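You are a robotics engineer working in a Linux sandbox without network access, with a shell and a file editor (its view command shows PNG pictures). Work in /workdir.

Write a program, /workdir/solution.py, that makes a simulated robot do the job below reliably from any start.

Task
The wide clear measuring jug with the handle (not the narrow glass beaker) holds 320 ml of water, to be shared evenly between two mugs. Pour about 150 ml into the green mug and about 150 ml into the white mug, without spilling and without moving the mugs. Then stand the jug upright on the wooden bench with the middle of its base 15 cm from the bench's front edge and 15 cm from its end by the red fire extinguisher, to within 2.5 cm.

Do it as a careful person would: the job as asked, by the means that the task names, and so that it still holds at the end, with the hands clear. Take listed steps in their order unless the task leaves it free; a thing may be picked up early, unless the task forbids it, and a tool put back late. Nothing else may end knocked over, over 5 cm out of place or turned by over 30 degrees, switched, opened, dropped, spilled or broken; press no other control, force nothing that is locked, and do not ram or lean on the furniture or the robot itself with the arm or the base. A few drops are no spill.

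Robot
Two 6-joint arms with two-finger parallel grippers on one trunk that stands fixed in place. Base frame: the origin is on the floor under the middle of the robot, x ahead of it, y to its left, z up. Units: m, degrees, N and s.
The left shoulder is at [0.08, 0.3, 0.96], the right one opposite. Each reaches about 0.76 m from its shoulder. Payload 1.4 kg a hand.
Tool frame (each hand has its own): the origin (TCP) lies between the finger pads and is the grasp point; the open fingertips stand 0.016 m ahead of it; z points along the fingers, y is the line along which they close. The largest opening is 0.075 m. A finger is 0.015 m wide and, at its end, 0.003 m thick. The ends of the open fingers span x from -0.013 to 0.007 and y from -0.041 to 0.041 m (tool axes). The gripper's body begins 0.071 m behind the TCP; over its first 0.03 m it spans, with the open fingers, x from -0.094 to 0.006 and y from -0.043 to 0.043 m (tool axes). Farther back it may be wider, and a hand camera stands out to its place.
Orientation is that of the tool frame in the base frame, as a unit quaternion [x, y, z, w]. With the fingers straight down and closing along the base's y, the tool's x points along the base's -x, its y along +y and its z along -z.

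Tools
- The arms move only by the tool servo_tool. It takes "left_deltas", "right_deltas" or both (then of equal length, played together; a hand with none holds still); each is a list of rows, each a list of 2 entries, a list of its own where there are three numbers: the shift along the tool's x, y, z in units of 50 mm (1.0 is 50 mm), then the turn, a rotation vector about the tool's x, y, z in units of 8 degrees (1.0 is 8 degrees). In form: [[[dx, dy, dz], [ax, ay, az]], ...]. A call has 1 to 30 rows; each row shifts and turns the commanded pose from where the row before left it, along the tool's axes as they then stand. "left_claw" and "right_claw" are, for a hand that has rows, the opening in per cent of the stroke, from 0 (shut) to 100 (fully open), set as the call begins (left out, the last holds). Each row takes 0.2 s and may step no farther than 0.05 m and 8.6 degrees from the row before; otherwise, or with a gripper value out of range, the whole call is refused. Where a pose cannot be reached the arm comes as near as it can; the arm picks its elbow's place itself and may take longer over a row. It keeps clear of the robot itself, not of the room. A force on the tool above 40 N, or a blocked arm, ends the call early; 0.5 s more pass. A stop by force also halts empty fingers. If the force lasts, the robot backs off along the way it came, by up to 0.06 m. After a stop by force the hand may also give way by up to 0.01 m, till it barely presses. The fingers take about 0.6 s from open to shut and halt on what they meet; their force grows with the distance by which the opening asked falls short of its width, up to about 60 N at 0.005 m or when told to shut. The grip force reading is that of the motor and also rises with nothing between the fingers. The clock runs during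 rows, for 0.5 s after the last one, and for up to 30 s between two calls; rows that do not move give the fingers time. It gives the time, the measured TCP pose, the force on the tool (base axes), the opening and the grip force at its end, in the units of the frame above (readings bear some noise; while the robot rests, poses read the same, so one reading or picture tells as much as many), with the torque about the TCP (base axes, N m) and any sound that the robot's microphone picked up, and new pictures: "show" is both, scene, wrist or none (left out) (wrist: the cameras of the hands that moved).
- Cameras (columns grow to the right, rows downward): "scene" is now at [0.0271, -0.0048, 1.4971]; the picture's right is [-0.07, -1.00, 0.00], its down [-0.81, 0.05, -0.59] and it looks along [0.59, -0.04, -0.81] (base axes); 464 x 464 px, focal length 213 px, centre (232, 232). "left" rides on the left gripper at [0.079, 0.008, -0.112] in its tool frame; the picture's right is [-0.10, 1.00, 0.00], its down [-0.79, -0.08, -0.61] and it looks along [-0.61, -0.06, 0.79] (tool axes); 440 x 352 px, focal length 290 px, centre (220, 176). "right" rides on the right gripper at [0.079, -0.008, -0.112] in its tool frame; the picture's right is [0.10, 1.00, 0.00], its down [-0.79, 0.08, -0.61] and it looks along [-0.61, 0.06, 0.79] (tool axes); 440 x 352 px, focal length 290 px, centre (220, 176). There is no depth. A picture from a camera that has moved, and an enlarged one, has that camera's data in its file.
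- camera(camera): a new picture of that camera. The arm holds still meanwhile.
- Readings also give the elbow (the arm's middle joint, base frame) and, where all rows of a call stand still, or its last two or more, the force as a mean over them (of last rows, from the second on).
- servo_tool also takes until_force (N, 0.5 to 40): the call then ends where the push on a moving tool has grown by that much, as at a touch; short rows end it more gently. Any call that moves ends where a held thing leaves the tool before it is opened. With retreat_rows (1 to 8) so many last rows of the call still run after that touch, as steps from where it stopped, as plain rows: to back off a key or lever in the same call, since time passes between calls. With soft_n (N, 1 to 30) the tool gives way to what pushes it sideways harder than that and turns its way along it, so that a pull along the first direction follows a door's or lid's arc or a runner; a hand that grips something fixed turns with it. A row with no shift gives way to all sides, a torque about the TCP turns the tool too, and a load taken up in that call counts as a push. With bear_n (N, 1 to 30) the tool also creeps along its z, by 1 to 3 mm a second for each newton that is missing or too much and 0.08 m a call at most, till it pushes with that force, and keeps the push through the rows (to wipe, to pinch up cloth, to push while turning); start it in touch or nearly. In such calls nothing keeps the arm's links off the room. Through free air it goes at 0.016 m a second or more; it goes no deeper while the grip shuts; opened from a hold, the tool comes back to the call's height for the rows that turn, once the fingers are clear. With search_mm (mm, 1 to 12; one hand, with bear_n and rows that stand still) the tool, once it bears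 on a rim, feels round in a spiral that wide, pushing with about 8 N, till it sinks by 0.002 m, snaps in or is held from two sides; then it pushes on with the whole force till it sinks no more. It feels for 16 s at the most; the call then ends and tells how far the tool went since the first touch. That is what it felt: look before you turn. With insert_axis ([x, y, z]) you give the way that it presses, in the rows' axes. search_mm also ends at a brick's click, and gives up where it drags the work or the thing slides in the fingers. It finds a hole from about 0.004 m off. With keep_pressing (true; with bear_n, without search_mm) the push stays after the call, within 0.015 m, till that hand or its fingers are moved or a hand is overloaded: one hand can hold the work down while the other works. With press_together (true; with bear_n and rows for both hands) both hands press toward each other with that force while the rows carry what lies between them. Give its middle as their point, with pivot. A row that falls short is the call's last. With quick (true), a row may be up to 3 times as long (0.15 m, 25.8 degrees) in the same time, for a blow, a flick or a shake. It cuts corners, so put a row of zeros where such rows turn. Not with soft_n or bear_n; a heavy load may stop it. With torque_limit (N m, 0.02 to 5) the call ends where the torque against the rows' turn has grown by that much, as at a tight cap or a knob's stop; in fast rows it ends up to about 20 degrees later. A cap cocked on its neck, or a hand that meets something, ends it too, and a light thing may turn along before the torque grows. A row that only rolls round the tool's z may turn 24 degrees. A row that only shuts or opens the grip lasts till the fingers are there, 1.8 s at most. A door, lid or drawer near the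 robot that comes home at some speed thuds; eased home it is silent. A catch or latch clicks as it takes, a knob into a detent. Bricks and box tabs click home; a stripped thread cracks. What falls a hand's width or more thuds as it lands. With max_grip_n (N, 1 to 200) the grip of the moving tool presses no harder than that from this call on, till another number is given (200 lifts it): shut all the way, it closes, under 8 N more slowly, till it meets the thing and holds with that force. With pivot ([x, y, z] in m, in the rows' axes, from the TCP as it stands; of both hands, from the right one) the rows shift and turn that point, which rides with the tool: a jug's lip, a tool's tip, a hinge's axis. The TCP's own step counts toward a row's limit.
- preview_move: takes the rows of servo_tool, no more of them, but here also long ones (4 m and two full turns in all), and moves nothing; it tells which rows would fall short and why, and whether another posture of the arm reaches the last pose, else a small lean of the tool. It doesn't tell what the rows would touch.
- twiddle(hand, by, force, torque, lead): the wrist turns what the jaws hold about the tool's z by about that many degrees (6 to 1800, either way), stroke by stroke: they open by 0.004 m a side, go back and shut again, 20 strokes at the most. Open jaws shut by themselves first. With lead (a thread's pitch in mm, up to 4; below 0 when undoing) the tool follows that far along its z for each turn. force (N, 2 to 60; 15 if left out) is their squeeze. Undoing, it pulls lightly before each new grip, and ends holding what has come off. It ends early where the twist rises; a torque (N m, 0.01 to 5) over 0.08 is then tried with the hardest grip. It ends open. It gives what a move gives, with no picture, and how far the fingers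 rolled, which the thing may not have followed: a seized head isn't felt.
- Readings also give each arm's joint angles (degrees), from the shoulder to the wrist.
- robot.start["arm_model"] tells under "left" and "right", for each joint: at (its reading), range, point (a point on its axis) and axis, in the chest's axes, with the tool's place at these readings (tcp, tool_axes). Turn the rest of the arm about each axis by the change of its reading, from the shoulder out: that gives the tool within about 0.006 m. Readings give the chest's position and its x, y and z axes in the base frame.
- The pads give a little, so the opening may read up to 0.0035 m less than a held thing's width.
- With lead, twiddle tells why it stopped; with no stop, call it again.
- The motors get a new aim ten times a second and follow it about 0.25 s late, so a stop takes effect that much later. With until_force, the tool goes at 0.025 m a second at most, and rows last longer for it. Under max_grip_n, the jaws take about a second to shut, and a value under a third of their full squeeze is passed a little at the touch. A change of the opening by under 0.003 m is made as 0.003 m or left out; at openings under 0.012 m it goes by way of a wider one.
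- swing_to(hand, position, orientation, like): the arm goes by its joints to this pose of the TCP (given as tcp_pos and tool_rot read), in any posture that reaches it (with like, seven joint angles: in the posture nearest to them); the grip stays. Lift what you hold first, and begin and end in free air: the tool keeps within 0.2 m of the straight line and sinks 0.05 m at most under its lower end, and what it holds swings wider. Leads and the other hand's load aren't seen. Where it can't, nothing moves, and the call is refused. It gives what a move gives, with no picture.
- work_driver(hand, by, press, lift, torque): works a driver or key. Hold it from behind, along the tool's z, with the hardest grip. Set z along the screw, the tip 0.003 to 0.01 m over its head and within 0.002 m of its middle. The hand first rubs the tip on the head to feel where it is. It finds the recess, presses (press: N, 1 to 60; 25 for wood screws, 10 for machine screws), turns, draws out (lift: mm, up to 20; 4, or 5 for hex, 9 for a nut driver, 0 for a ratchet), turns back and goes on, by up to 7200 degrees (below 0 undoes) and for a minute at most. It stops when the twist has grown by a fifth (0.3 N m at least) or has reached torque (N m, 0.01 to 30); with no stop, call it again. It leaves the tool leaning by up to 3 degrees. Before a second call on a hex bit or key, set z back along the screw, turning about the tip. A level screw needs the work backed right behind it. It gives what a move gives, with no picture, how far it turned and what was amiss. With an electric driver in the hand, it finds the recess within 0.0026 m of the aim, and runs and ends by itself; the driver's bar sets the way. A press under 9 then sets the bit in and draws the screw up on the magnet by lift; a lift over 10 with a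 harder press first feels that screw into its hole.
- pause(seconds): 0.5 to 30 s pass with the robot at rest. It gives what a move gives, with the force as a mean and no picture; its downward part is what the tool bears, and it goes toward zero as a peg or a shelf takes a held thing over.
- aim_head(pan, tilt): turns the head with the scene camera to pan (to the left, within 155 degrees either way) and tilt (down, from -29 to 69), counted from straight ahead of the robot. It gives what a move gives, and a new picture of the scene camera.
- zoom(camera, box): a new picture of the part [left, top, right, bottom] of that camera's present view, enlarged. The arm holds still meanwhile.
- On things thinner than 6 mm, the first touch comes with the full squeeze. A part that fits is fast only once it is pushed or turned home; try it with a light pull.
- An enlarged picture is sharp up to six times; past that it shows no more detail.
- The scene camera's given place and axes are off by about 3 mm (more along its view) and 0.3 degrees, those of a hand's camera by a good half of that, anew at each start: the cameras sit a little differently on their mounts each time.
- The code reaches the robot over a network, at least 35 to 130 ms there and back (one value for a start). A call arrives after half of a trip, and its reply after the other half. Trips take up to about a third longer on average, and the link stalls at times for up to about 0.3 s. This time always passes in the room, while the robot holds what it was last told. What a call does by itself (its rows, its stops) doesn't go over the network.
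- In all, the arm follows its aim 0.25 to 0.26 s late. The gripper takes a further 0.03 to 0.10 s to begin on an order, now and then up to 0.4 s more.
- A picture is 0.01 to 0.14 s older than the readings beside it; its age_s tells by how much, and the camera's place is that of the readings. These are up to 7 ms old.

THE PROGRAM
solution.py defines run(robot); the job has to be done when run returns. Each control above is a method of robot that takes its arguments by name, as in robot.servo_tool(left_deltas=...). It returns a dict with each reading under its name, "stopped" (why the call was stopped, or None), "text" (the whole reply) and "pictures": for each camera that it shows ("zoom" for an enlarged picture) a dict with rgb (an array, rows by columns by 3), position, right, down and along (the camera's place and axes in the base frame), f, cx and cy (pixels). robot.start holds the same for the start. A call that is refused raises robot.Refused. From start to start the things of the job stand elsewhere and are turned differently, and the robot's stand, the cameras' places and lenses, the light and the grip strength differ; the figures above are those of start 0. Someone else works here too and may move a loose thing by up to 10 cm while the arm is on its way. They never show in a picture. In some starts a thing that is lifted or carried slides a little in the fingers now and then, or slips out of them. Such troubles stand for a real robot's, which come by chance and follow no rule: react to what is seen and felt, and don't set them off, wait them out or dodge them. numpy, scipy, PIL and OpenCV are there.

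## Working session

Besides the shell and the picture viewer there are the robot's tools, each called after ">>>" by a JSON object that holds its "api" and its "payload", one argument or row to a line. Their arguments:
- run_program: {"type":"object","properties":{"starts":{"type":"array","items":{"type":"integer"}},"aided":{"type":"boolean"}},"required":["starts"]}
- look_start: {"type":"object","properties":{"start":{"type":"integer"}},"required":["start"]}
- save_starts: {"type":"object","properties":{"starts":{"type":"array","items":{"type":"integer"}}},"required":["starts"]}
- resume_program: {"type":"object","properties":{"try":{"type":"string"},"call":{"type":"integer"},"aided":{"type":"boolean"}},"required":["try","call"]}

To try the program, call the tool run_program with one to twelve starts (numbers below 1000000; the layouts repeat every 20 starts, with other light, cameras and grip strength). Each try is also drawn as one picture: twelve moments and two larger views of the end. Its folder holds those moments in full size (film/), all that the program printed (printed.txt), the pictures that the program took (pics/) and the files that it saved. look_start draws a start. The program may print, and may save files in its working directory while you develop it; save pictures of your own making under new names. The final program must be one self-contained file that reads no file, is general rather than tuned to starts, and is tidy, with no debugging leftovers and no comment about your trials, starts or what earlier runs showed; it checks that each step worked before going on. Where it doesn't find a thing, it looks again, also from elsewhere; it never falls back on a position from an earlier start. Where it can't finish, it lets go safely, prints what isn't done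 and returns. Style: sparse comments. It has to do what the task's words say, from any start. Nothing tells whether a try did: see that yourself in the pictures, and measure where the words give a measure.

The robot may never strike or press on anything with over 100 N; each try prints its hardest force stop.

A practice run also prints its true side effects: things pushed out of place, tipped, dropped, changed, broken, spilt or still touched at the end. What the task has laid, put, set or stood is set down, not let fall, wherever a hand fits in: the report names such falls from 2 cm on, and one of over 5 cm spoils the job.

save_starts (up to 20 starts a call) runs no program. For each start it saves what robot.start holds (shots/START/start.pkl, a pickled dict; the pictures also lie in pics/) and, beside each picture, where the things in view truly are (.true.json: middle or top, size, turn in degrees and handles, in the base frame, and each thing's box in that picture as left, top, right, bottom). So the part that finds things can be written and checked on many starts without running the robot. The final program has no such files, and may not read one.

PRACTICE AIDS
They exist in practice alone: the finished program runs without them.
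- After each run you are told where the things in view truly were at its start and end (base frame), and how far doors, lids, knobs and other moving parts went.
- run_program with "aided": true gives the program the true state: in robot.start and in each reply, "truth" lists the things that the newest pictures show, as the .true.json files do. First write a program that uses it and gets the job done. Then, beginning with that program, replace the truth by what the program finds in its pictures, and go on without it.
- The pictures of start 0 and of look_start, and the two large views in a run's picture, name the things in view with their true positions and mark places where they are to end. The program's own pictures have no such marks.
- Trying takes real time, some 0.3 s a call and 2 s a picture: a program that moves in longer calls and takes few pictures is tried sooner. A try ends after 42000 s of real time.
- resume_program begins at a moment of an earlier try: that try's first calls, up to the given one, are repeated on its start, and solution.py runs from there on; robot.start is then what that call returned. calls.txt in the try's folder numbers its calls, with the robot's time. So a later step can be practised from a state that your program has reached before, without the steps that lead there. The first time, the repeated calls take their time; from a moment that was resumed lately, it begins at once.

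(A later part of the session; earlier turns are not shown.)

```bash
cd /workdir && ls -la . src dev && cat build.sh && cat src/a_see.py
```

```text
.:
total 7804
drwxr-xr-x  8 agent agent    4096 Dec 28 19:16 .
drwxr-xr-x 22 root  root     4096 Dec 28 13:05 ..
-rw-r--r--  1 agent agent     172 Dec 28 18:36 build.sh
drwxr-xr-x  2 agent agent    4096 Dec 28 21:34 dev
-rw-r--r--  1 agent agent    2007 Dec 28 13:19 kin.py
-rw-r--r--  1 agent agent 1250174 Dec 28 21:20 m.png
-rw-r--r--  1 agent agent 3091174 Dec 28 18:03 m1.png
-rw-r--r--  1 agent agent 3554625 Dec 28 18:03 m2.png
-rw-r--r--  1 agent agent     555 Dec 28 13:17 mont.py
drwxr-xr-x  2 agent agent    4096 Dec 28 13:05 pics
drwxr-xr-x 30 agent agent    4096 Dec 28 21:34 runs
drwxr-xr-x 22 agent agent    4096 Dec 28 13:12 shots
-rw-r--r--  1 agent agent     185 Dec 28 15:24 show.py
-rw-r--r--  1 agent agent   36449 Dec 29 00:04 solution.py
drwxr-xr-x  2 agent agent    4096 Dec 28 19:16 src
drwxr-xr-x  3 agent agent    4096 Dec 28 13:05 start0

dev:
total 240
drwxr-xr-x 2 agent agent  4096 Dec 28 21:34 .
drwxr-xr-x 8 agent agent  4096 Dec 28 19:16 ..
-rw-r--r-- 1 agent agent 15033 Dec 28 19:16 b_do_v1.py
-rw-r--r-- 1 agent agent  2497 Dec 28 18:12 cal.py
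-rw-r--r-- 1 agent agent  1275 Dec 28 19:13 d.py
-rw-r--r-- 1 agent agent   631 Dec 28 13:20 e1.py
-rw-r--r-- 1 agent agent   851 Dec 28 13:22 e2.py
-rw-r--r-- 1 agent agent   799 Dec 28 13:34 e3.py
-rw-r--r-- 1 agent agent   545 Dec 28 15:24 e4.py
-rw-r--r-- 1 agent agent  1312 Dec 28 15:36 e5.py
-rw-r--r-- 1 agent agent  1950 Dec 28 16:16 e6.py
-rw-r--r-- 1 agent agent  5960 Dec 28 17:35 e7.py
-rw-r--r-- 1 agent agent 16738 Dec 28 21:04 e_block.py
-rw-r--r-- 1 agent agent 16918 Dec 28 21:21 e_block2.py
-rw-r--r-- 1 agent agent 16298 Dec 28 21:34 e_block3.py
-rw-r--r-- 1 agent agent  1266 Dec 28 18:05 ev.py
-rw-r--r-- 1 agent agent  5891 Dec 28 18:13 fit.py
-rw-r--r-- 1 agent agent   996 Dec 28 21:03 g1.py
-rw-r--r-- 1 agent agent  2640 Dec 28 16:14 geo1.py
-rw-r--r-- 1 agent agent  4365 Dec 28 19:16 harness.py
-rw-r--r-- 1 agent agent   925 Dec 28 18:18 j1.py
-rw-r--r-- 1 agent agent  1284 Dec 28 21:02 j2.py
-rw-r--r-- 1 agent agent  3422 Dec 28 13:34 lib0.py
-rw-r--r-- 1 agent agent   726 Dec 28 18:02 sh.py
-rw-r--r-- 1 agent agent 36449 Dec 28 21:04 sol_012.py
-rw-r--r-- 1 agent agent   764 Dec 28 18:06 t1.py
-rw-r--r-- 1 agent agent   720 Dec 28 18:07 t2.py
-rw-r--r-- 1 agent agent   740 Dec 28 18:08 t3.py
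-rw-r--r-- 1 agent agent  1336 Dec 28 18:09 t4.py
-rw-r--r-- 1 agent agent   997 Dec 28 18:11 t5.py
-rw-r--r-- 1 agent agent   424 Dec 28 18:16 t6.py
-rw-r--r-- 1 agent agent   926 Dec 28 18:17 t7.py
-rw-r--r-- 1 agent agent   939 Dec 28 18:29 t8.py
-rw-r--r-- 1 agent agent  1651 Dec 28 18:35 t9.py
-rw-r--r-- 1 agent agent   629 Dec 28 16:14 vis.py

src:
total 44
drwxr-xr-x 2 agent agent  4096 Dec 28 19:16 .
drwxr-xr-x 8 agent agent  4096 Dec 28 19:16 ..
-rw-r--r-- 1 agent agent 14331 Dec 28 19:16 a_see.py
-rw-r--r-- 1 agent agent 17753 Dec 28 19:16 b_do.py
cd /workdir; cat src/a_see.py src/b_do.py > solution.py; [ "$1" = dev ] && cat dev/harness.py >> solution.py; python3 -c "import ast;ast.parse(open('solution.py').read())"
"""Share the jug's water between two mugs, then stand the jug near the bench's corner.

The left hand pours, holding the jug by its handle. The corner is beyond its reach, so the
right hand then takes the jug over by the rim. Units: m, degrees, ml.
"""
import itertools

import cv2
import numpy as np
from scipy.spatial.transform import Rotation

UP = np.array([0.0, 0.0, 1.0])
ZERO = np.zeros(3)


class Trouble(Exception):
    """A step that could not be done."""


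def rot(axis, degrees):
    return Rotation.from_euler(axis, degrees, degrees=True).as_matrix()


def turn(vector):
    return Rotation.from_rotvec(vector, degrees=True).as_matrix()


def rotvec(R):
    return Rotation.from_matrix(R).as_rotvec(degrees=True)


def tilt_of(R):
    return np.degrees(np.arccos(np.clip(R[2, 2], -1, 1)))


def yaw_of(R):
    return np.degrees(np.arctan2(R[1, 0], R[0, 0]))


def ring(radius, angle, z):
    """Points round the z axis; angle 0 is -y and 90 is +x."""
    radius, angle, z = np.broadcast_arrays(radius, np.radians(angle), z)
    return np.stack([radius * np.sin(angle), -radius * np.cos(angle), z], -1)


# ---- Shapes. Origins lie in the middle of the base; the jug's spout is at -y, its handle at +y.

JUG_HEIGHT = 0.1436
JUG_MIDDLE = np.array([0, 0, 0.1])
LIP = np.array([0, -0.07, 0.1445])
MUG_HEIGHT, MUG_RADIUS, MUG_BORE, MUG_FLOOR = 0.095, 0.039, 0.035, 0.005
MUG_ML_PER_M = np.pi * MUG_BORE ** 2 * 1e6


def jug_wall(angle, z, offset=0.0):
    spout = np.exp(-(((angle + 180) % 360 - 180) / 17.4) ** 2)
    flare = 0.0111 * np.clip((z - 0.11) / (JUG_HEIGHT - 0.11), 0, 1)
    return ring(0.0501 + 0.069 * z + spout * flare + offset, angle, z)


def jug_scale():
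    """Points on the red ticks and figures."""
    points = []
    for i, z in enumerate((0.1214, 0.1084, 0.0953, 0.0813, 0.0673, 0.0521)):
        points += [(a, z) for a in np.arange(68.6, 78 if i % 2 else 85, 2.66)]
        if i % 2 == 0:
            figures = np.arange(89.3, 101 if i else 111, 3.55)
            points += [(a, z + dz) for a in figures for dz in (-0.0014, 0.0014)]
    return jug_wall(*np.array(points).T, -0.0008)


JUG_RIM = jug_wall(np.r_[-180:-30:6, -30:30:4, 30:180:6], JUG_HEIGHT, -0.0015)
JUG_SCALE = jug_scale()
JUG_SKIN = jug_wall(*np.meshgrid(np.r_[-180:180:10], np.linspace(0, JUG_HEIGHT, 15))).reshape(-1, 3)


def facing(eye, radius):
    """The angle that faces each eye, and how far from it a cylinder's outline lies."""
    x, y = eye[:, :1], eye[:, 1:2]
    half = np.arccos(np.clip(radius / np.hypot(x, y), -1, 1))
    return np.degrees(np.arctan2(x, -y)), np.degrees(half)


def jug_lines(eye):
    """What an eye sees of the jug: (kind of evidence, points, weight)."""
    face, half = facing(eye, 0.0501 + 0.069 * eye[:, 2:])
    z, bar = np.linspace(0.012, 0.11, 14), np.linspace(0.045, 0.112, 10)
    width = 0.005 + 0.0069 * np.minimum(abs((eye[:, 1:2] - 0.095) / eye[:, :1]), 1)
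    lines = [("bright", JUG_RIM, 1.2), ("red", JUG_SCALE, 1.0),
             ("edge", ring(0.0477, face + np.linspace(-70, 70, 16), 0.0037), 0.2)]
    for side in (-1, 1):
        lines.append(("edge", jug_wall(face + side * half, z), 0.25))
        lines.append(("dark", ring(0.0919 + 0.03 * bar + side * width, 180, bar), 0.15))
    return lines


def mug_lines(eye):
    face, half = facing(eye, MUG_RADIUS)
    z, arc = np.linspace(0.012, 0.088, 14), np.linspace(-70, 70, 16)
    return [("bright", ring(0.0373, np.r_[0:360:10], 0.0934), 0.5),
            ("step", ring(MUG_RADIUS, face + half, z), 0.4),
            ("step", ring(MUG_RADIUS, face - half, z), 0.4),
            ("step", ring(0.0374, face + arc, 0.0016), 0.4),
            ("step", ring(0.0383, face + 180 + arc, 0.0941), 0.4)]


# ---- Pictures

DIRECTIONS = 12
BLURS = (7, 3.5, 1.6, 0.5)


def blur(image, sigma):
    return cv2.GaussianBlur(image, (0, 0), sigma)


def in_noise_units(values):
    return values / (1.48 * np.median(abs(values)) + 1e-3)


def line_filters():
    y, x = np.mgrid[-11:12, -11:12]
    for a in np.arange(DIRECTIONS) * np.pi / DIRECTIONS:
        across = (x * np.cos(a) + y * np.sin(a)) / 1.1
        along = (y * np.cos(a) - x * np.sin(a)) / 4
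        bell = np.exp(-(across ** 2 + along ** 2) / 2)
        ridge, step = (1 - across ** 2) * bell, across * bell
        ridge -= bell * ridge.sum() / bell.sum()
        yield np.float32(ridge / np.linalg.norm(ridge)), np.float32(step / np.linalg.norm(step))


RIDGE_FILTERS, STEP_FILTERS = zip(*line_filters())


class View:
    """A picture with its camera, and the fitting of shapes to it."""

    def __init__(self, picture):
        self.rgb = np.float32(picture["rgb"])
        self.position = np.array(picture["position"], float)
        self.axes = np.array([picture[k] for k in ("right", "down", "along")], float)
        self.f, self.centre = picture["f"], np.array([picture["cx"], picture["cy"]], float)
        self.cues, self.levels = None, {}

    def project(self, points):
        q = (points - self.position) @ self.axes.T
        return self.centre + self.f * q[..., :2] / q[..., 2:]

    def sample(self, image, points):
        uv = np.float32(self.project(points) - 0.5)
        return cv2.remap(np.float32(image), uv[..., 0], uv[..., 1], cv2.INTER_LINEAR)

    def colour(self, name):
        r, g, b = blur(self.rgb, 0.8).transpose(2, 0, 1)
        wood = (r > 1.4 * b) & (r > 1.05 * g) & (g > 1.08 * b)
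        if name == "wood":
            return wood
        if name == "green":
            return (g > 1.2 * r) & (g > 1.2 * b)
        high, low = np.max([r, g, b], 0), np.min([r, g, b], 0)
        return (low > 0.68 * high) & (low > 1.1 * np.median(g[wood] if wood.any() else g))

    def find_cues(self):
        """Per direction, how much each pixel looks like a line; faint lines count as strong ones."""
        def directed(image, filters):
            return in_noise_units(np.stack([cv2.filter2D(image, -1, k) for k in filters]))

        r, g, b = self.rgb.transpose(2, 0, 1)
        grey, red = (r + g + b) / 3, r - 2 * g + b
        ridge, step = directed(grey, RIDGE_FILTERS), directed(grey, STEP_FILTERS) ** 2
        power = ridge ** 2 + step
        busy = blur(power.mean(0), 2.5)
        line = ridge ** 2 / (ridge ** 2 + 6 + 0.7 * busy)
        step += 0.3 * (directed(red, STEP_FILTERS) ** 2 + directed(r - b, STEP_FILTERS) ** 2)
        red = blur(red, 0.8) + 128 - cv2.medianBlur(np.uint8(np.clip(red + 128, 0, 255)), 15)
        red = np.maximum(in_noise_units(red), 0) ** 2
        return {"bright": line * (ridge > 0), "dark": line * (ridge < 0), "red": [red / (red + 20)],
                "edge": power / (power + 8 + 1.5 * busy),
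                "step": step / (step + 10 + 4 * blur(step.mean(0), 2.5))}

    def evidence(self, kind, level):
        if (kind, level) not in self.levels:
            self.cues = self.cues or self.find_cues()
            s = BLURS[level]
            maps = [np.pad(blur(m, s) - blur(m, 2.5 * s + 4), 2) for m in self.cues[kind]]
            self.levels[kind, level] = np.float32(np.vstack(maps) * np.sqrt(1 + s * s / 2))
        return self.levels[kind, level]

    def score(self, shape, origins, turns, level):
        """How well the picture bears out the shape at each of many poses."""
        height, width = self.rgb.shape[:2]
        A = np.float32(self.axes @ turns).transpose(0, 2, 1)
        shift = np.float32((origins - self.position) @ self.axes.T)[:, None]
        total = 0
        for kind, points, weight in shape(np.einsum("nji,nj->ni", turns, self.position - origins)):
            q = np.float32(points) @ A + shift
            u, v = (self.centre[i] + 1.5 + self.f * q[..., i] / q[..., 2] for i in (0, 1))
            normal = np.arctan2(-np.gradient(u, axis=1), np.gradient(v, axis=1))
            layer = 0 if kind == "red" else np.round(normal * DIRECTIONS / np.pi) % DIRECTIONS
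            u, v = np.clip(u, 0, width + 3), np.clip(v, 0, height + 3) + layer * (height + 4)
            values = cv2.remap(self.evidence(kind, level), np.float32(u), np.float32(v), cv2.INTER_LINEAR)
            total = total + weight * values.mean(1)
        return total

    def fit(self, shape, origin, R, shift, swing, trust=0.004):
        """The best pose near a guess that may be off by shift and swing: origin, turn, score."""
        rng = np.random.default_rng(0)
        spread = np.r_[shift * np.ones(3), swing * np.ones(3)]

        def poses(x):
            turns = turn(x[:, 3:] * spread[3:]) @ R
            return origin + (R - turns) @ JUG_MIDDLE + x[:, :3] * spread[:3], turns

        def pixels(x):
            origins, turns = poses(x)
            probes = np.r_[JUG_RIM[::22], [ZERO]]
            return self.project(origins[:, None] + probes @ turns.transpose(0, 2, 1)).reshape(len(x), -1)

        def merit(x, level):
            return self.score(shape, *poses(x), level) - trust * (x * x).sum(1)

        seeds = np.r_[[np.zeros(6)], rng.normal(size=(12000, 6))]
        seeds = seeds[np.argsort(-merit(seeds, 0))[:400]]
        spots, unused = pixels(seeds), np.ones(len(seeds), bool)
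        J = (pixels(0.1 * np.eye(6)) - pixels(-0.1 * np.eye(6))) / 0.2
        starts = [np.zeros(6)]
        while unused.any() and len(starts) < 10:
            i = np.argmax(unused)
            unused &= abs(spots - spots[i]).max(1) > 18
            starts.append(seeds[i])

        def climb(mean, reach, levels):
            cover = np.linalg.inv(J @ J.T / reach ** 2 + 2 * np.eye(6))
            for level in levels:
                x = np.r_[[mean], rng.multivariate_normal(mean, cover, 200)]
                step = x[np.argsort(-merit(x, level))[:20]] - mean
                mean, cover = mean + step.mean(0), 0.4 * cover + 0.6 * step.T @ step / 20
            return mean

        tops = np.array([climb(x, 9, [1] * 4 + [2] * 4 + [3] * 4) for x in starts])
        best = tops[np.argmax(merit(tops, 3))]
        tops = np.array([best] + [climb(best, 4, [2] * 2 + [3] * 9) for _ in range(3)])
        origins, turns = poses(tops[[np.argmax(merit(tops, 3))]])
        return origins[0], turns[0], self.score(shape, origins, turns, 3)[0]

    def mug_colour(self, name, origins):
        """The share of each place's wall that has the colour, less that of its surroundings."""
        face, half = facing(self.position - origins, MUG_RADIUS)
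        angle, z = (v.ravel() for v in np.meshgrid(np.linspace(-50, 50, 5), (0.02, 0.045, 0.07)))
        mask, origins = self.colour(name), origins[:, None]
        wall = self.sample(mask, origins + ring(MUG_RADIUS, face + angle, z)).mean(1)
        beside = self.sample(mask, origins + ring(0.056, face + half * np.where(angle > 0, 1, -1), z))
        return wall - beside.mean(1)

    def likely_places(self, shape, height, colour=None):
        """The best few places on the bench for an upright thing."""
        x, y = np.mgrid[0.42:0.82:0.004, -0.5:0.6:0.004].reshape(2, -1)
        places = np.c_[x, y, np.full(len(x), height)]
        merit = self.score(shape, places, np.tile(np.eye(3), (len(x), 1, 1)), 2)
        if colour:
            merit += self.mug_colour(colour, places)
        for _ in range(4):
            best = places[np.argmax(merit)]
            merit[np.linalg.norm(places - best, axis=1) < 0.035] = -np.inf
            yield best

    def water_in(self, mug):
        """Millilitres by the bluish line on the mug's far wall; None where none shows."""
        eye = self.position - mug
        z = np.arange(0.076, 0.02, -0.00025)
        points = ring(MUG_BORE, facing(eye[None], MUG_BORE)[0] + np.linspace(135, 225, 61), z[:, None])
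        at_rim = points + (eye - points) * (MUG_HEIGHT - points[..., 2:]) / (eye[2] - points[..., 2:])
        seen = np.hypot(at_rim[..., 0], at_rim[..., 1]) < MUG_BORE - 0.002
        r, g, b = np.log(self.sample(self.rgb, mug + points) + 1).transpose(2, 0, 1)
        cue = 1.5 * (g + b - 2 * r) - g
        cue = cv2.blur(cue, (1, 4))
        rise = np.where(seen[8:], cue[8:] - cue[:-8], np.nan)
        rows = np.isfinite(rise).sum(1) >= 12
        if not rows.any():
            return None
        strength = np.nanpercentile(rise[rows], 35, axis=1)
        if strength.max() < 0.15:
            return None
        return (z[4:-4][rows][np.argmax(strength)] - MUG_FLOOR) * MUG_ML_PER_M

    def top_down(self, image, xs, ys, height):
        x, y = np.meshgrid(xs, ys, indexing="ij")
        return self.sample(image, np.stack([x, y, np.full_like(x, height)], -1))

    def rough_corner(self, height):
        """The near right corner of the largest stretch of wood."""
        xs, ys = np.arange(0.3, 0.85, 0.004), np.arange(-0.8, 0.5, 0.004)
        wood = np.uint8(self.top_down(self.colour("wood"), xs, ys, height) > 0.5)
        wood = cv2.morphologyEx(wood, cv2.MORPH_OPEN, np.ones((3, 3)))
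        count, labels, stats, _ = cv2.connectedComponentsWithStats(wood)
        if count < 2:
            return None
        wood = labels == 1 + np.argmax(stats[1:, cv2.CC_STAT_AREA])
        front = np.argmax(wood.sum(1) > 0.6 * wood.sum(1).max())
        return np.array([xs[front], np.median(ys[np.argmax(wood[front:front + 25], 1)]), height])

    def bench_edges(self, rough):
        """The front edge as x(y) and the right end as y(x), each a line; None where unclear."""
        def line(across, along, rise):
            found = across[np.argmax(rise, 0)]
            keep = abs(found - np.median(found)) < 0.012
            for _ in range(3):
                if keep.mean() < 0.5:
                    return None
                fitted = np.polyfit(along[keep], found[keep], 1)
                keep = abs(found - np.polyval(fitted, along)) < 0.003
            return fitted

        wood, near = np.float32(self.colour("wood")), np.arange(-0.05, 0.07, 0.001)
        xs, ys = rough[0] + near, rough[1] + np.arange(0.05, 0.3, 0.002)
        light = cv2.blur(self.top_down(self.rgb.mean(2), xs, ys, rough[2]), (9, 1))
        inside = self.top_down(wood, xs, ys, rough[2])
        front = line(xs[2:-2], ys, (light[4:] - light[:-4]) * inside[:-4] * inside[4:])
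        xs, ys = rough[0] + np.arange(0.04, 0.24, 0.002), rough[1] + near
        inside = cv2.blur(self.top_down(wood, xs, ys, rough[2]).T, (1, 9))
        end = line(ys[4:-4], xs, inside[8:] - inside[:-8])
        return None if front is None or end is None else (front, end)
```

```bash
cd /workdir && cat src/b_do.py
```

```text
# ---- Arms

ROW_TIME = 0.2


def tool(azimuth, pitch):
    """Fingers pointing that way and that far down, closing on a level line."""
    return rot("z", azimuth) @ rot("y", pitch + 90)


def eased(rows):
    return (1 - np.cos(np.pi * np.arange(1, rows + 1) / rows)) / 2


def apart(a, b):
    return np.linalg.norm((a - b)[:2])


class Arm:
    def __init__(self, robot, side, park):
        self.robot, self.side, self.park = robot, side, park
        self.read(robot.start)
        self.aim = self.R
        self.hold = None

    def read(self, reply):
        self.p = np.array(reply[self.side + "_tcp_pos"], float)
        self.R = Rotation.from_quat(reply[self.side + "_tool_rot"]).as_matrix()
        self.width = reply[self.side + "_width"]

    def play(self, poses, claw=None, **options):
        """One pose to a row, keeping the lead that the command has over the soft arm."""
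        lead, p, aim, rows = self.aim @ self.R.T, self.p, self.aim, []
        for next_p, next_R in poses:
            next_aim = lead @ next_R
            rows.append([(aim.T @ (next_p - p) / 0.05).tolist(), (rotvec(aim.T @ next_aim) / 8).tolist()])
            p, aim = next_p, next_aim
        options[self.side + "_deltas"] = rows
        if claw is not None:
            options[self.side + "_claw"] = claw
        reply = self.robot.servo_tool(**options)
        self.read(reply)
        self.aim = self.R if reply["stopped"] else aim
        return reply["stopped"]

    def follow(self, poses, **options):
        stopped = self.play(poses, **options)
        if self.hold and self.width < 0.0012:
            self.hold = None
            raise Trouble("the jug slipped out of the %s hand" % self.side)
        if stopped and self.hold:
            # A stop takes the command's lead away, and the load would pull the arm down.
            self.play(self.line(self.p + 0.05 * UP, self.R, 0.15, 40))
        if stopped:
            raise Trouble("the %s arm was stopped: %s" % (self.side, stopped))

    def line(self, p, R, speed, spin, pivot=ZERO):
        start, end, swing = self.p + self.R @ pivot, p + R @ pivot, rotvec(R @ self.R.T)
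        length = max(np.linalg.norm(end - start), np.linalg.norm(p - self.p))
        seconds = 1.6 * max(length / speed, np.linalg.norm(swing) / spin)
        steps = eased(min(int(seconds / ROW_TIME) + 2, 30))
        turns = [turn(swing * t) @ self.R for t in steps]
        return [(start + (end - start) * t - Q @ pivot, Q) for t, Q in zip(steps, turns)]

    def move(self, p, R, speed=0.2, spin=40, pivot=ZERO, **options):
        self.follow(self.line(np.array(p, float), R, speed, spin, pivot), **options)

    def reach(self, p, R, speed=0.2, **options):
        """Moves, and makes up for what the arm fell short by."""
        for _ in range(3):
            self.move(p, R, speed, **options)
            if np.linalg.norm(self.p - p) < 0.002:
                break

    def grip(self, opening, **options):
        self.follow([(self.p, self.R)] * 7, claw=opening, **options)

    def let_go(self):
        """Opens the fingers and draws them back: off the handle, or up from the rim."""
        self.hold = None
        self.grip(45)
        away = -self.R[:, 2] if self.side == "left" else UP
        self.move(self.p + 0.07 * away, self.R, 0.06)

    def withdraw(self):
        self.move(*self.park, speed=0.25)

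    def jug(self):
        """Where the held jug is by the readings and the last sight of it."""
        return self.p + self.R @ self.hold[0], self.R @ self.hold[1]

    def note_jug(self, origin, R):
        self.hold = self.R.T @ (origin - self.p), self.R.T @ R

    def pose_for(self, point, place, R):
        """The tool's pose that brings a point of the held jug to a place, with the jug turned so."""
        turned = R @ self.hold[1].T
        return place - R @ point - turned @ self.hold[0], turned

    def carry(self, point, place, R, speed=0.08, spin=16):
        self.move(*self.pose_for(point, place, R), speed, spin, self.hold[0] + self.hold[1] @ point)


# ---- The job

FILL, SHARE = 320, 150
BENCH_GUESS = 0.86
HEAD_POSES = (0, 48), (-12, 42), (12, 52)
HANDLE_GRIP = np.array([0.004, 0.0955, 0.106])
RIM_GRIP = np.array([0.006, -0.057, 0.125]), rot("x", 3.7) @ tool(0, 38)
LEFT_AT_TILT = np.array([[320, 245, 170, 131, 85, 47, 23, 12, 5], [58, 63, 68.3, 71.3, 75, 78.5, 81.2, 83, 85]])


def tilt_leaving(ml):
    return np.interp(-ml, -LEFT_AT_TILT[0], LEFT_AT_TILT[1])


class Job:
    def __init__(self, robot):
        self.robot = robot
        self.left = Arm(robot, "left", ([0.36, 0.36, 1.04], tool(5, 20)))
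        self.right = Arm(robot, "right", ([0.28, -0.58, 1.05], tool(-50, 30)))
        self.bench, self.mugs, self.stand, self.goal = BENCH_GUESS, {}, None, None
        self.water, self.due, self.placed = {}, ["green", "white"], False
        self.head_poses = itertools.cycle(HEAD_POSES)

    # Looking

    def turn_head(self):
        pan, tilt = next(self.head_poses)
        self.head = View(self.robot.aim_head(pan=pan, tilt=tilt)["pictures"]["scene"])

    def search(self, finder, what):
        """Looks for something, and again with the head turned."""
        for _ in HEAD_POSES:
            found = finder()
            if found is not None:
                return found
            self.turn_head()
        raise Trouble(what + " was not found")

    def look(self, point, half_width):
        """An enlarged picture that takes in so much to each side of a point."""
        size = len(self.head.rgb)
        depth = (point - self.head.position) @ self.head.axes[2]
        half = int(np.clip(self.head.f * half_width / depth, size / 12 + 1, size / 2))
        u, v = (int(c) for c in np.clip(self.head.project(point), half, size - half))
        box = [u - half, v - half, u + half, v + half]
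        return View(self.robot.zoom(camera="scene", box=box)["pictures"]["zoom"])

    def overview(self):
        return self.look(np.array([0.6, 0.0, self.bench]), 0.56)

    def find_mug(self, colour):
        """Notes where the mug stands, and gives the picture of it."""
        def guesses():
            if colour in self.mugs:
                yield self.mugs[colour]
            yield from self.overview().likely_places(mug_lines, self.bench, colour)

        def finder():
            for guess in guesses():
                view = self.look(guess + 0.06 * UP, 0.14)
                place, _, score = view.fit(mug_lines, guess, np.eye(3), 0.01, 0.01)
                if score > 0.5 and view.mug_colour(colour, place[None])[0] > 0.4:
                    self.mugs[colour] = place
                    return view

        return self.search(finder, "the %s mug" % colour)

    def find_jug(self):
        """Notes where the jug stands, and gives how far that is from where it was."""
        def guesses():
            if self.stand:
                yield *self.stand, 8
            yaw = yaw_of(self.stand[1]) if self.stand else 0
            for place in self.overview().likely_places(jug_lines, self.bench):
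                yield place, rot("z", yaw), 25

        def finder():
            for place, R, swing in guesses():
                view = self.look(place + 0.07 * UP, 0.15)
                origin, R, score = view.fit(jug_lines, place, R, [0.01, 0.01, 0.003], [0.3, 0.3, swing])
                if score > 1.0:
                    return origin, rot("z", yaw_of(R))

        before, self.stand = self.stand, self.search(finder, "the standing jug")
        return apart(before[0], self.stand[0]) if before else 0

    def find_goal(self):
        def finder():
            rough = self.overview().rough_corner(self.bench)
            if rough is not None:
                return self.look(rough + [0.12, 0.12, 0], 0.26).bench_edges(rough)

        front, end = self.search(finder, "the bench's corner")
        xy = np.linalg.solve([[1, -front[0]], [-end[0], 1]], [front[1] + 0.15, end[1] + 0.15])
        self.goal = np.r_[xy, self.bench]

    def survey(self):
        self.left.withdraw()
        self.right.withdraw()
        self.turn_head()
        for colour in self.due:
            self.find_mug(colour)
        self.bench = np.mean([mug[2] for mug in self.mugs.values()])
        self.find_jug()
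        self.find_goal()

    def sight(self, arm, shift=0.008, swing=2.5):
        """Corrects the held jug's pose by a picture; tells whether the jug was made out."""
        origin, R = arm.jug()
        view = self.look(origin + R @ [0, -0.02, 0.09], 0.15)
        near = view.fit(jug_lines, origin, R, shift, swing, 0.01)
        if near[2] < 0.9:
            far = view.fit(jug_lines, origin, R, 0.02, 8)
            near = far if far[2] > max(near[2] + 0.15, 0.6) else near
        if near[2] > 0.45:
            arm.note_jug(*near[:2])
        return near[2] > 0.45

    def insist(self, arm):
        self.search(lambda: self.sight(arm, 0.012, 3.5) or None, "the jug in the hand")

    def hand_error(self, arm, origin, R, error):
        """By the hand's camera, the motion (shift, turn) from the tool's read pose to its true one."""
        view = View(self.robot.camera(camera=arm.side)["pictures"][arm.side])
        back = error[1].T
        guess = arm.p + back @ (origin - arm.p - error[0]), back @ R
        seen, seen_R, score = view.fit(jug_lines, *guess, 0.012, 3, 0.008)
        if score < 0.45:
            return error
        twist = R @ seen_R.T
        return origin + twist @ (arm.p - seen) - arm.p, twist

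    # Taking the jug

    def take_by_handle(self):
        arm, error = self.left, (ZERO, np.eye(3))

        def go(back, up, pitch, speed):
            origin, R = self.stand
            place = origin + R @ (HANDLE_GRIP + [-back, 0, up])
            arm.reach(place - error[0], error[1].T @ R @ tool(0, pitch), speed, claw=40)

        for back, up, pitch in ((0.12, 0.03, 30), (0.08, 0.0, 10), (0.045, 0.0, 10)):
            go(back, up, pitch, 0.12)
            if self.find_jug() > 0.01:
                arm.move(arm.p - 0.05 * arm.R[:, 2], arm.R, 0.1)
                return
            if back > 0.05:
                error = self.hand_error(arm, *self.stand, error)
        go(0, 0, 10, 0.05)
        arm.grip(0)
        if not 0.007 < arm.width < 0.014:
            raise Trouble("the jug's handle was missed")
        arm.note_jug(*self.stand)
        origin, R = self.stand
        # The wrist turns up by as much as the load will bend it down.
        arm.move(arm.p + 0.065 * UP, R @ rot("y", -5) @ rot("x", -3) @ R.T @ arm.R, 0.05)
        self.insist(arm)
        arm.carry(ZERO, origin + 0.06 * UP, R, 0.06)
        arm.carry(ZERO, np.r_[min(origin[0], 0.58), origin[1], self.bench + 0.125], rot("z", -5))
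        self.insist(arm)

    def take_by_rim(self, origin, R, azimuth):
        """Pinches the wall on the right of a hand that points along the azimuth."""
        arm, error, side = self.right, (ZERO, np.eye(3)), rot("z", azimuth)
        place, turned = origin + side @ RIM_GRIP[0], side @ RIM_GRIP[1]

        def go(back, up, speed):
            arm.reach(place + side @ [-back, 0, up] - error[0], error[1].T @ turned, speed, claw=60)

        go(0.11, 0.06, 0.2)
        for _ in range(2):
            go(0.10, 0.01, 0.1)
            error = self.hand_error(arm, origin, R, error)
        go(0.08, 0.06, 0.1)
        go(0.024, 0.06, 0.1)
        go(0, 0, 0.05)
        arm.grip(0, max_grip_n=35)
        if not 0.002 < arm.width < 0.014:
            raise Trouble("the jug's rim was missed")
        arm.note_jug(origin, R)

    def hand_over(self):
        left, right, R = self.left, self.right, rot("z", -30)
        if left.jug()[0][0] > 0.5:
            left.carry(ZERO, np.array([0.50, 0.02, self.bench + 0.14]), R, 0.1, 25)
        for _ in range(2):
            left.carry(ZERO, np.array([0.38, 0.0, self.bench + 0.1]), R, 0.1, 25)
            self.insist(left)
        right.move([0.30, -0.28, 1.14], tool(10, 38), 0.25, claw=60)
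        self.take_by_rim(*left.jug(), 30)
        left.let_go()
        left.withdraw()
        self.insist(right)
        right.carry(ZERO, np.r_[0.40, self.goal[1], self.bench + 0.125], rot("z", -60), 0.15, 30)

    def take_from_bench(self):
        """With the right hand, clear of spout and handle."""
        arm, (origin, R) = self.right, self.stand
        azimuth = max((0, 15, -15, 30, -30, 45), key=lambda a: min(abs(np.sin(np.radians(a - yaw_of(R)))), 0.7))
        arm.move([0.36, origin[1] - 0.1, self.bench + 0.24], tool(azimuth, 38), 0.25, claw=60)
        self.take_by_rim(origin, R, azimuth)
        arm.move(arm.p + 0.05 * UP, arm.R, 0.06)
        self.insist(arm)
        arm.carry(ZERO, origin + 0.12 * UP, R)

    # Pouring

    def lip_place(self, colour, R, gap):
        """The lowest place of the lip over a mug that keeps the jug clear of mugs and bench."""
        mug, skin = self.mugs[colour], (JUG_SKIN - LIP) @ R.T
        behind, height = np.cross(UP, R[:, 0]), 0.02
        for _ in range(2):
            lip = mug + behind * (0.014 + 0.2 * min(height, 0.055))
            room = np.full(len(skin), 0.015 - MUG_HEIGHT)
            for other in self.mugs.values():
                out = np.linalg.norm((lip + skin - other)[:, :2], axis=1)
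                room = np.maximum(room, np.interp(out, [0.046, 0.085, 0.11], [0, -0.027, -0.095]))
            height = np.max(room - skin[:, 2]) + gap
        return lip + (MUG_HEIGHT + height) * UP

    def pouring_pose(self, colour, tilt, gap):
        mug = self.mugs[colour]
        yaw = np.clip(np.degrees(np.arctan2(mug[1] - 0.3, mug[0] - 0.06)) + 12, -30, -5)
        R = rot("z", yaw) @ rot("x", tilt)
        return LIP, self.lip_place(colour, R, gap), R

    def tip(self, colour, tilt, gap, seconds):
        """Turns the jug to that tilt with its lip over the mug."""
        arm, first = self.left, tilt_of(self.left.jug()[1])
        p, R = arm.pose_for(*self.pouring_pose(colour, first, gap))
        shift, swing, poses = arm.p - p, rotvec(arm.R @ R.T), []
        for t in eased(round(seconds / ROW_TIME)):
            p, R = arm.pose_for(*self.pouring_pose(colour, first + (tilt - first) * t, gap))
            rest = max(0, 1 - 2.5 * t)
            poses.append((p + shift * rest, turn(swing * rest) @ R))
        arm.follow(poses)

    def pour(self):
        arm, colour = self.left, self.due[0]
        full = FILL - sum(ml for name, ml in self.water.items() if name != colour)
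        brink = tilt_leaving(full - self.water.get(colour, 0)) - 2
        self.find_mug(colour)
        mug = self.mugs[colour]
        arm.carry(*self.pouring_pose(colour, brink - 22, 0.05))
        self.insist(arm)
        for short, gap in ((14, 0.03), (6, 0.015)):
            self.find_mug(colour)
            if apart(mug, self.mugs[colour]) > 0.01:
                arm.carry(*self.raised())
                return
            self.tip(colour, brink - short, gap, 2)
            self.sight(arm)
        tilt = tilt_leaving(full - SHARE - 2)
        for _ in range(3):
            self.tip(colour, tilt, 0.012, 6)
            reached = tilt_of(arm.jug()[1])
            self.peak = self.look(mug + [0, 0.07, 0.13], 0.17), arm.jug()
            self.tip(colour, reached - 16, 0.025, 1.6)
            self.robot.pause(seconds=1.0)
            ml = self.find_mug(colour).water_in(self.mugs[colour])
            self.water[colour] = ml or 100
            if self.water[colour] > SHARE - 14:
                break
            tilt = reached + (SHARE - 20 - self.water[colour]) / 13
        self.due.remove(colour)
        arm.carry(*self.pouring_pose(colour, tilt - 30, 0.05))

    def raised(self):
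        """A pose for the tipped jug that is clear of the mugs wherever they stand."""
        origin, R = self.left.jug()
        lowest = np.min((origin + JUG_SKIN @ R.T)[:, 2])
        return ZERO, origin + max(self.bench + MUG_HEIGHT + 0.03 - lowest, 0) * UP, R

    # Setting down

    def put_down(self, arm, place):
        R = rot("z", yaw_of(arm.jug()[1]))
        arm.carry(ZERO, place + 0.11 * UP, R, 0.12, 25)
        self.sight(arm, 0.012, 3)
        arm.carry(ZERO, place + 0.03 * UP, R)
        self.sight(arm)
        for _ in range(8):
            gap = arm.jug()[0][2] - self.bench
            if gap < 0.001:
                break
            arm.carry(ZERO, place + max(gap - 0.012, -0.003) * UP, R, 0.04)
        self.stand = place, R
        arm.let_go()
        arm.withdraw()

    def step(self):
        """Does what comes next from the state that things are in."""
        if self.goal is None:
            self.survey()
        elif self.right.hold:
            self.put_down(self.right, self.goal)
        elif self.left.hold:
            self.pour() if self.due else self.hand_over()
        else:
            self.find_jug()
            if self.due or self.stand[0][1] > 0.05:
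                self.take_by_handle()
            elif apart(self.stand[0], self.goal) > 0.014:
                self.take_from_bench()
            else:
                self.placed = True

    def recover(self):
        for arm in (self.right, self.left):
            if not arm.hold:
                arm.let_go()
                arm.withdraw()

    def do(self):
        troubles = 0
        for _ in range(20):
            try:
                self.step()
            except (Trouble, self.robot.Refused) as trouble:
                print("Trouble:", trouble)
                troubles += 1
                self.recover()
            if self.placed or troubles > 4:
                break
        for arm in (self.left, self.right):
            if arm.hold:
                self.put_down(arm, self.stand[0] if arm is self.left else self.goal)
        print(self.water, self.due, self.placed)


def run(robot):
    Job(robot).do()
```

```bash
cd /workdir && cat dev/harness.py dev/d.py && ls runs
```

```text
# ======== dev harness
import pickle as _pk, time as _tm, traceback as _tb
np.set_printoptions(precision=1, suppress=True, linewidth=200)
_LOG, _FITS, _OUT, _ST = [], [], open('dbg.txt', 'w'), {'time': 0, 'truth': None, 'n': 0}
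def _say(*a):
    print('%3d %6.1f' % (_ST['n'], _ST['time']), *a, file=_OUT, flush=True)
class _Robot:
    def __init__(s, r): s._r, s.start, s.Refused = r, r.start, r.Refused
    def __getattr__(s, name):
        def call(**k):
            r = getattr(s._r, name)(**k); _ST['n'] += 1; _ST['time'] = r.get('time', _ST['time'])
            if r.get('pictures') and r.get('truth'): _ST['truth'] = r['truth']
            _LOG.append((name, k, {a: b for a, b in r.items() if a not in ('arm_model', 'pictures')}))
            if r.get('stopped'): _say('STOPPED', r['stopped']); print('STOPPED', _ST['n'], r['stopped'])
            t = r.get('text', '')
            for l in t.splitlines():
                if any(w in l.lower() for w in ('sound', 'short', 'heard', 'thud', 'click', 'reach')): _say('TEXT', l[:200])
            return r
        return call
def _wrap(cls, name, after):
    f = getattr(cls, name)
    def g(s, *a, **k):
        r = f(s, *a, **k); after(s, r, *a, **k); return r
    setattr(cls, name, g)
def _fit(v, r, shape, origin, R, *a):
    import sys
    who = [sys._getframe(i).f_code.co_name for i in (2, 3, 4)]
    T = _ST['truth'] or []; tr = ''
    if shape is jug_lines:
        j = [o for o in T if o['name'] == 'measuring jug']
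        if j: tr = 'TRUE dc %s tilt %s' % ((r[0] + r[1] @ [0, .0153, .0725] - j[0]['centre']) * 1000, j[0]['tilt'])
    _say('FIT', '<'.join(who), shape.__name__[:3], 'score %.2f' % r[2], 'at', r[0] * 1000, 'moved', (r[0] + r[1] @ LIP - origin - R @ LIP) * 1000, rotvec(r[1] @ R.T), 'tilt %.1f yaw %.1f' % (tilt_of(r[1]), yaw_of(r[1])), tr)
    _FITS.append(dict(n=_ST['n'], who=who, shape=shape.__name__, pic=dict(rgb=np.uint8(v.rgb), position=v.position, right=v.axes[0], down=v.axes[1], along=v.axes[2], f=v.f, cx=v.centre[0], cy=v.centre[1]), guess=(origin, R), args=a, fit=r, truth=T))
def _follow(arm, r, poses, **k):
    x = ''
    if arm.hold:
        o, R = arm.jug(); x = 'tilt %.1f base z %.0f' % (tilt_of(R), (o[2] - _JOB[0].bench) * 1000)
        if tilt_of(R) > 20:
            m = min(_JOB[0].mugs.values(), key=lambda m: np.linalg.norm((m - o - R @ LIP)[:2])); x += ' lip %s' % ((o + R @ LIP - m - MUG_HEIGHT * UP) * 1000)
    _say(arm.side, len(poses), 'err', (arm.p - poses[-1][0]) * 1000, rotvec(arm.R @ poses[-1][1].T), 'w %.4f' % arm.width, x)
_JOB = []
_wrap(View, 'fit', _fit); _wrap(Arm, 'play', _follow)
_wrap(Job, '__init__', lambda s, r, *a: _JOB.append(s))
_wrap(Job, 'hand_error', lambda s, r, *a: _say('HANDERR', r and (r[0] * 1000, rotvec(r[1]))))
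_wrap(View, 'water_in', lambda s, r, *a: (_say('WATER', r), _W.append(r and round(r))))
_W = []
_wrap(Job, 'find_goal', lambda s, r: _say('GOAL', s.goal * 1000))
_PEAKS = []
def _tip(s, r, colour, tilt, gap, seconds):
    if seconds == 1.6:
        _PEAKS.append((_ST['n'], colour, s.peak, s.mugs[colour], _ST['truth']))
_wrap(Job, 'tip', _tip)
def _peaks():
    for n, colour, (v, g), mug, T in _PEAKS:
        _ST['truth'] = T; n0 = _ST['n']; _ST['n'] = n
        o, R, sc = v.fit(jug_lines, *g, 0.008, 2.5, 0.01)
        print('PEAK', colour, 'read %.1f seen %.1f (%.2f)' % (tilt_of(g[1]), tilt_of(R), sc), 'true', [x['tilt'] for x in T or [] if x['name'] == 'measuring jug'], 'ml at peak', v.water_in(mug), 'lip', (o + R @ LIP - mug - MUG_HEIGHT * UP) * 1000)
        _FITS[-1]['who'] = ['peak', colour]; _FITS[-1]['mug'] = mug; _ST['n'] = n0
_run = run
def run(robot):
    r = _Robot(robot); _ST['truth'] = robot.start.get('truth'); t = _tm.process_time()
    try:
        _run(r)
    except Exception:
        _tb.print_exc(); _say(_tb.format_exc())
    try:
        j = _JOB[0]
        v = j.look(np.mean(list(j.mugs.values()), 0) + [0, -.03, 0], .2)
        _FITS.append(dict(n=_ST['n'], who=['puddle'], pic=dict(rgb=np.uint8(v.rgb))))
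        print('WATERS', _W); print('FINAL', [(c, j.find_mug(c).water_in(j.mugs[c])) for c in ('green', 'white')], 'time', _ST['time'], 'cpu %.0f' % (_tm.process_time() - t)); _peaks()
    except Exception:
        _tb.print_exc()
    _pk.dump(dict(log=_LOG, fits=_FITS, start={a: b for a, b in robot.start.items() if a != 'pictures'}), open('dbg.pkl', 'wb'))
import sys,pickle,glob;sys.path[:0]=['/workdir/dev','/workdir/src']
from a_see import *;from sh import sheet
def load(d): return pickle.load(open(glob.glob(f'/workdir/runs/{d}/dbg.pkl')[0],'rb'))
def draw(f):
    im=f['pic']['rgb'].copy()
    if 'fit' in f:
        v=View(f['pic']);O,R,sc=f['fit']
        for kind,P,w in globals()[f['shape']]((R.T@(v.position-O))[None]):
            c=dict(bright=(0,255,0),red=(0,255,255),edge=(255,255,0),dark=(255,0,255),step=(255,0,0))[kind]
            for u,w in v.project(O+P.reshape(-1,3)[::3 if kind=='red' else 1]@R.T)-.5: cv2.circle(im,(int(u*16),int(w*16)),10,c,-1,cv2.LINE_AA,4)
        cv2.putText(im,'%d %.2f'%(f['n'],sc),(4,16),0,.55,(255,255,0),1,cv2.LINE_AA)
    return im
if __name__=='__main__':
    ims=[];sel=sys.argv[2].split(',')
    for d in sorted(x for p in sys.argv[1].split(',') for x in glob.glob('/workdir/runs/'+p)):
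        d=d.split('/')[-1]
        for f in load(d)['fits']:
            if str(f['n']) in sel and f['who'][0]!='puddle' or any(s in '<'.join(f['who']) for s in sel if not s.isdigit()):
                im=draw(f);cv2.putText(im,d,(200,16),0,.55,(255,255,0),1,cv2.LINE_AA);ims.append(im)
    sheet(ims,int(sys.argv[3]) if len(sys.argv)>3 else 4,float(sys.argv[4]) if len(sys.argv)>4 else 1)
002_start1
003_start0
004_start0
005_start0
006_start0
007_start0
008_start0
009_start0
010_start1
010_start10
010_start14
010_start2
011_start14
012_start20
012_start21
012_start22
012_start23
012_start24
012_start25
012_start26
012_start27
012_start28
012_start29
012_start30
012_start31
013_start29
014_start29
015_start29
```

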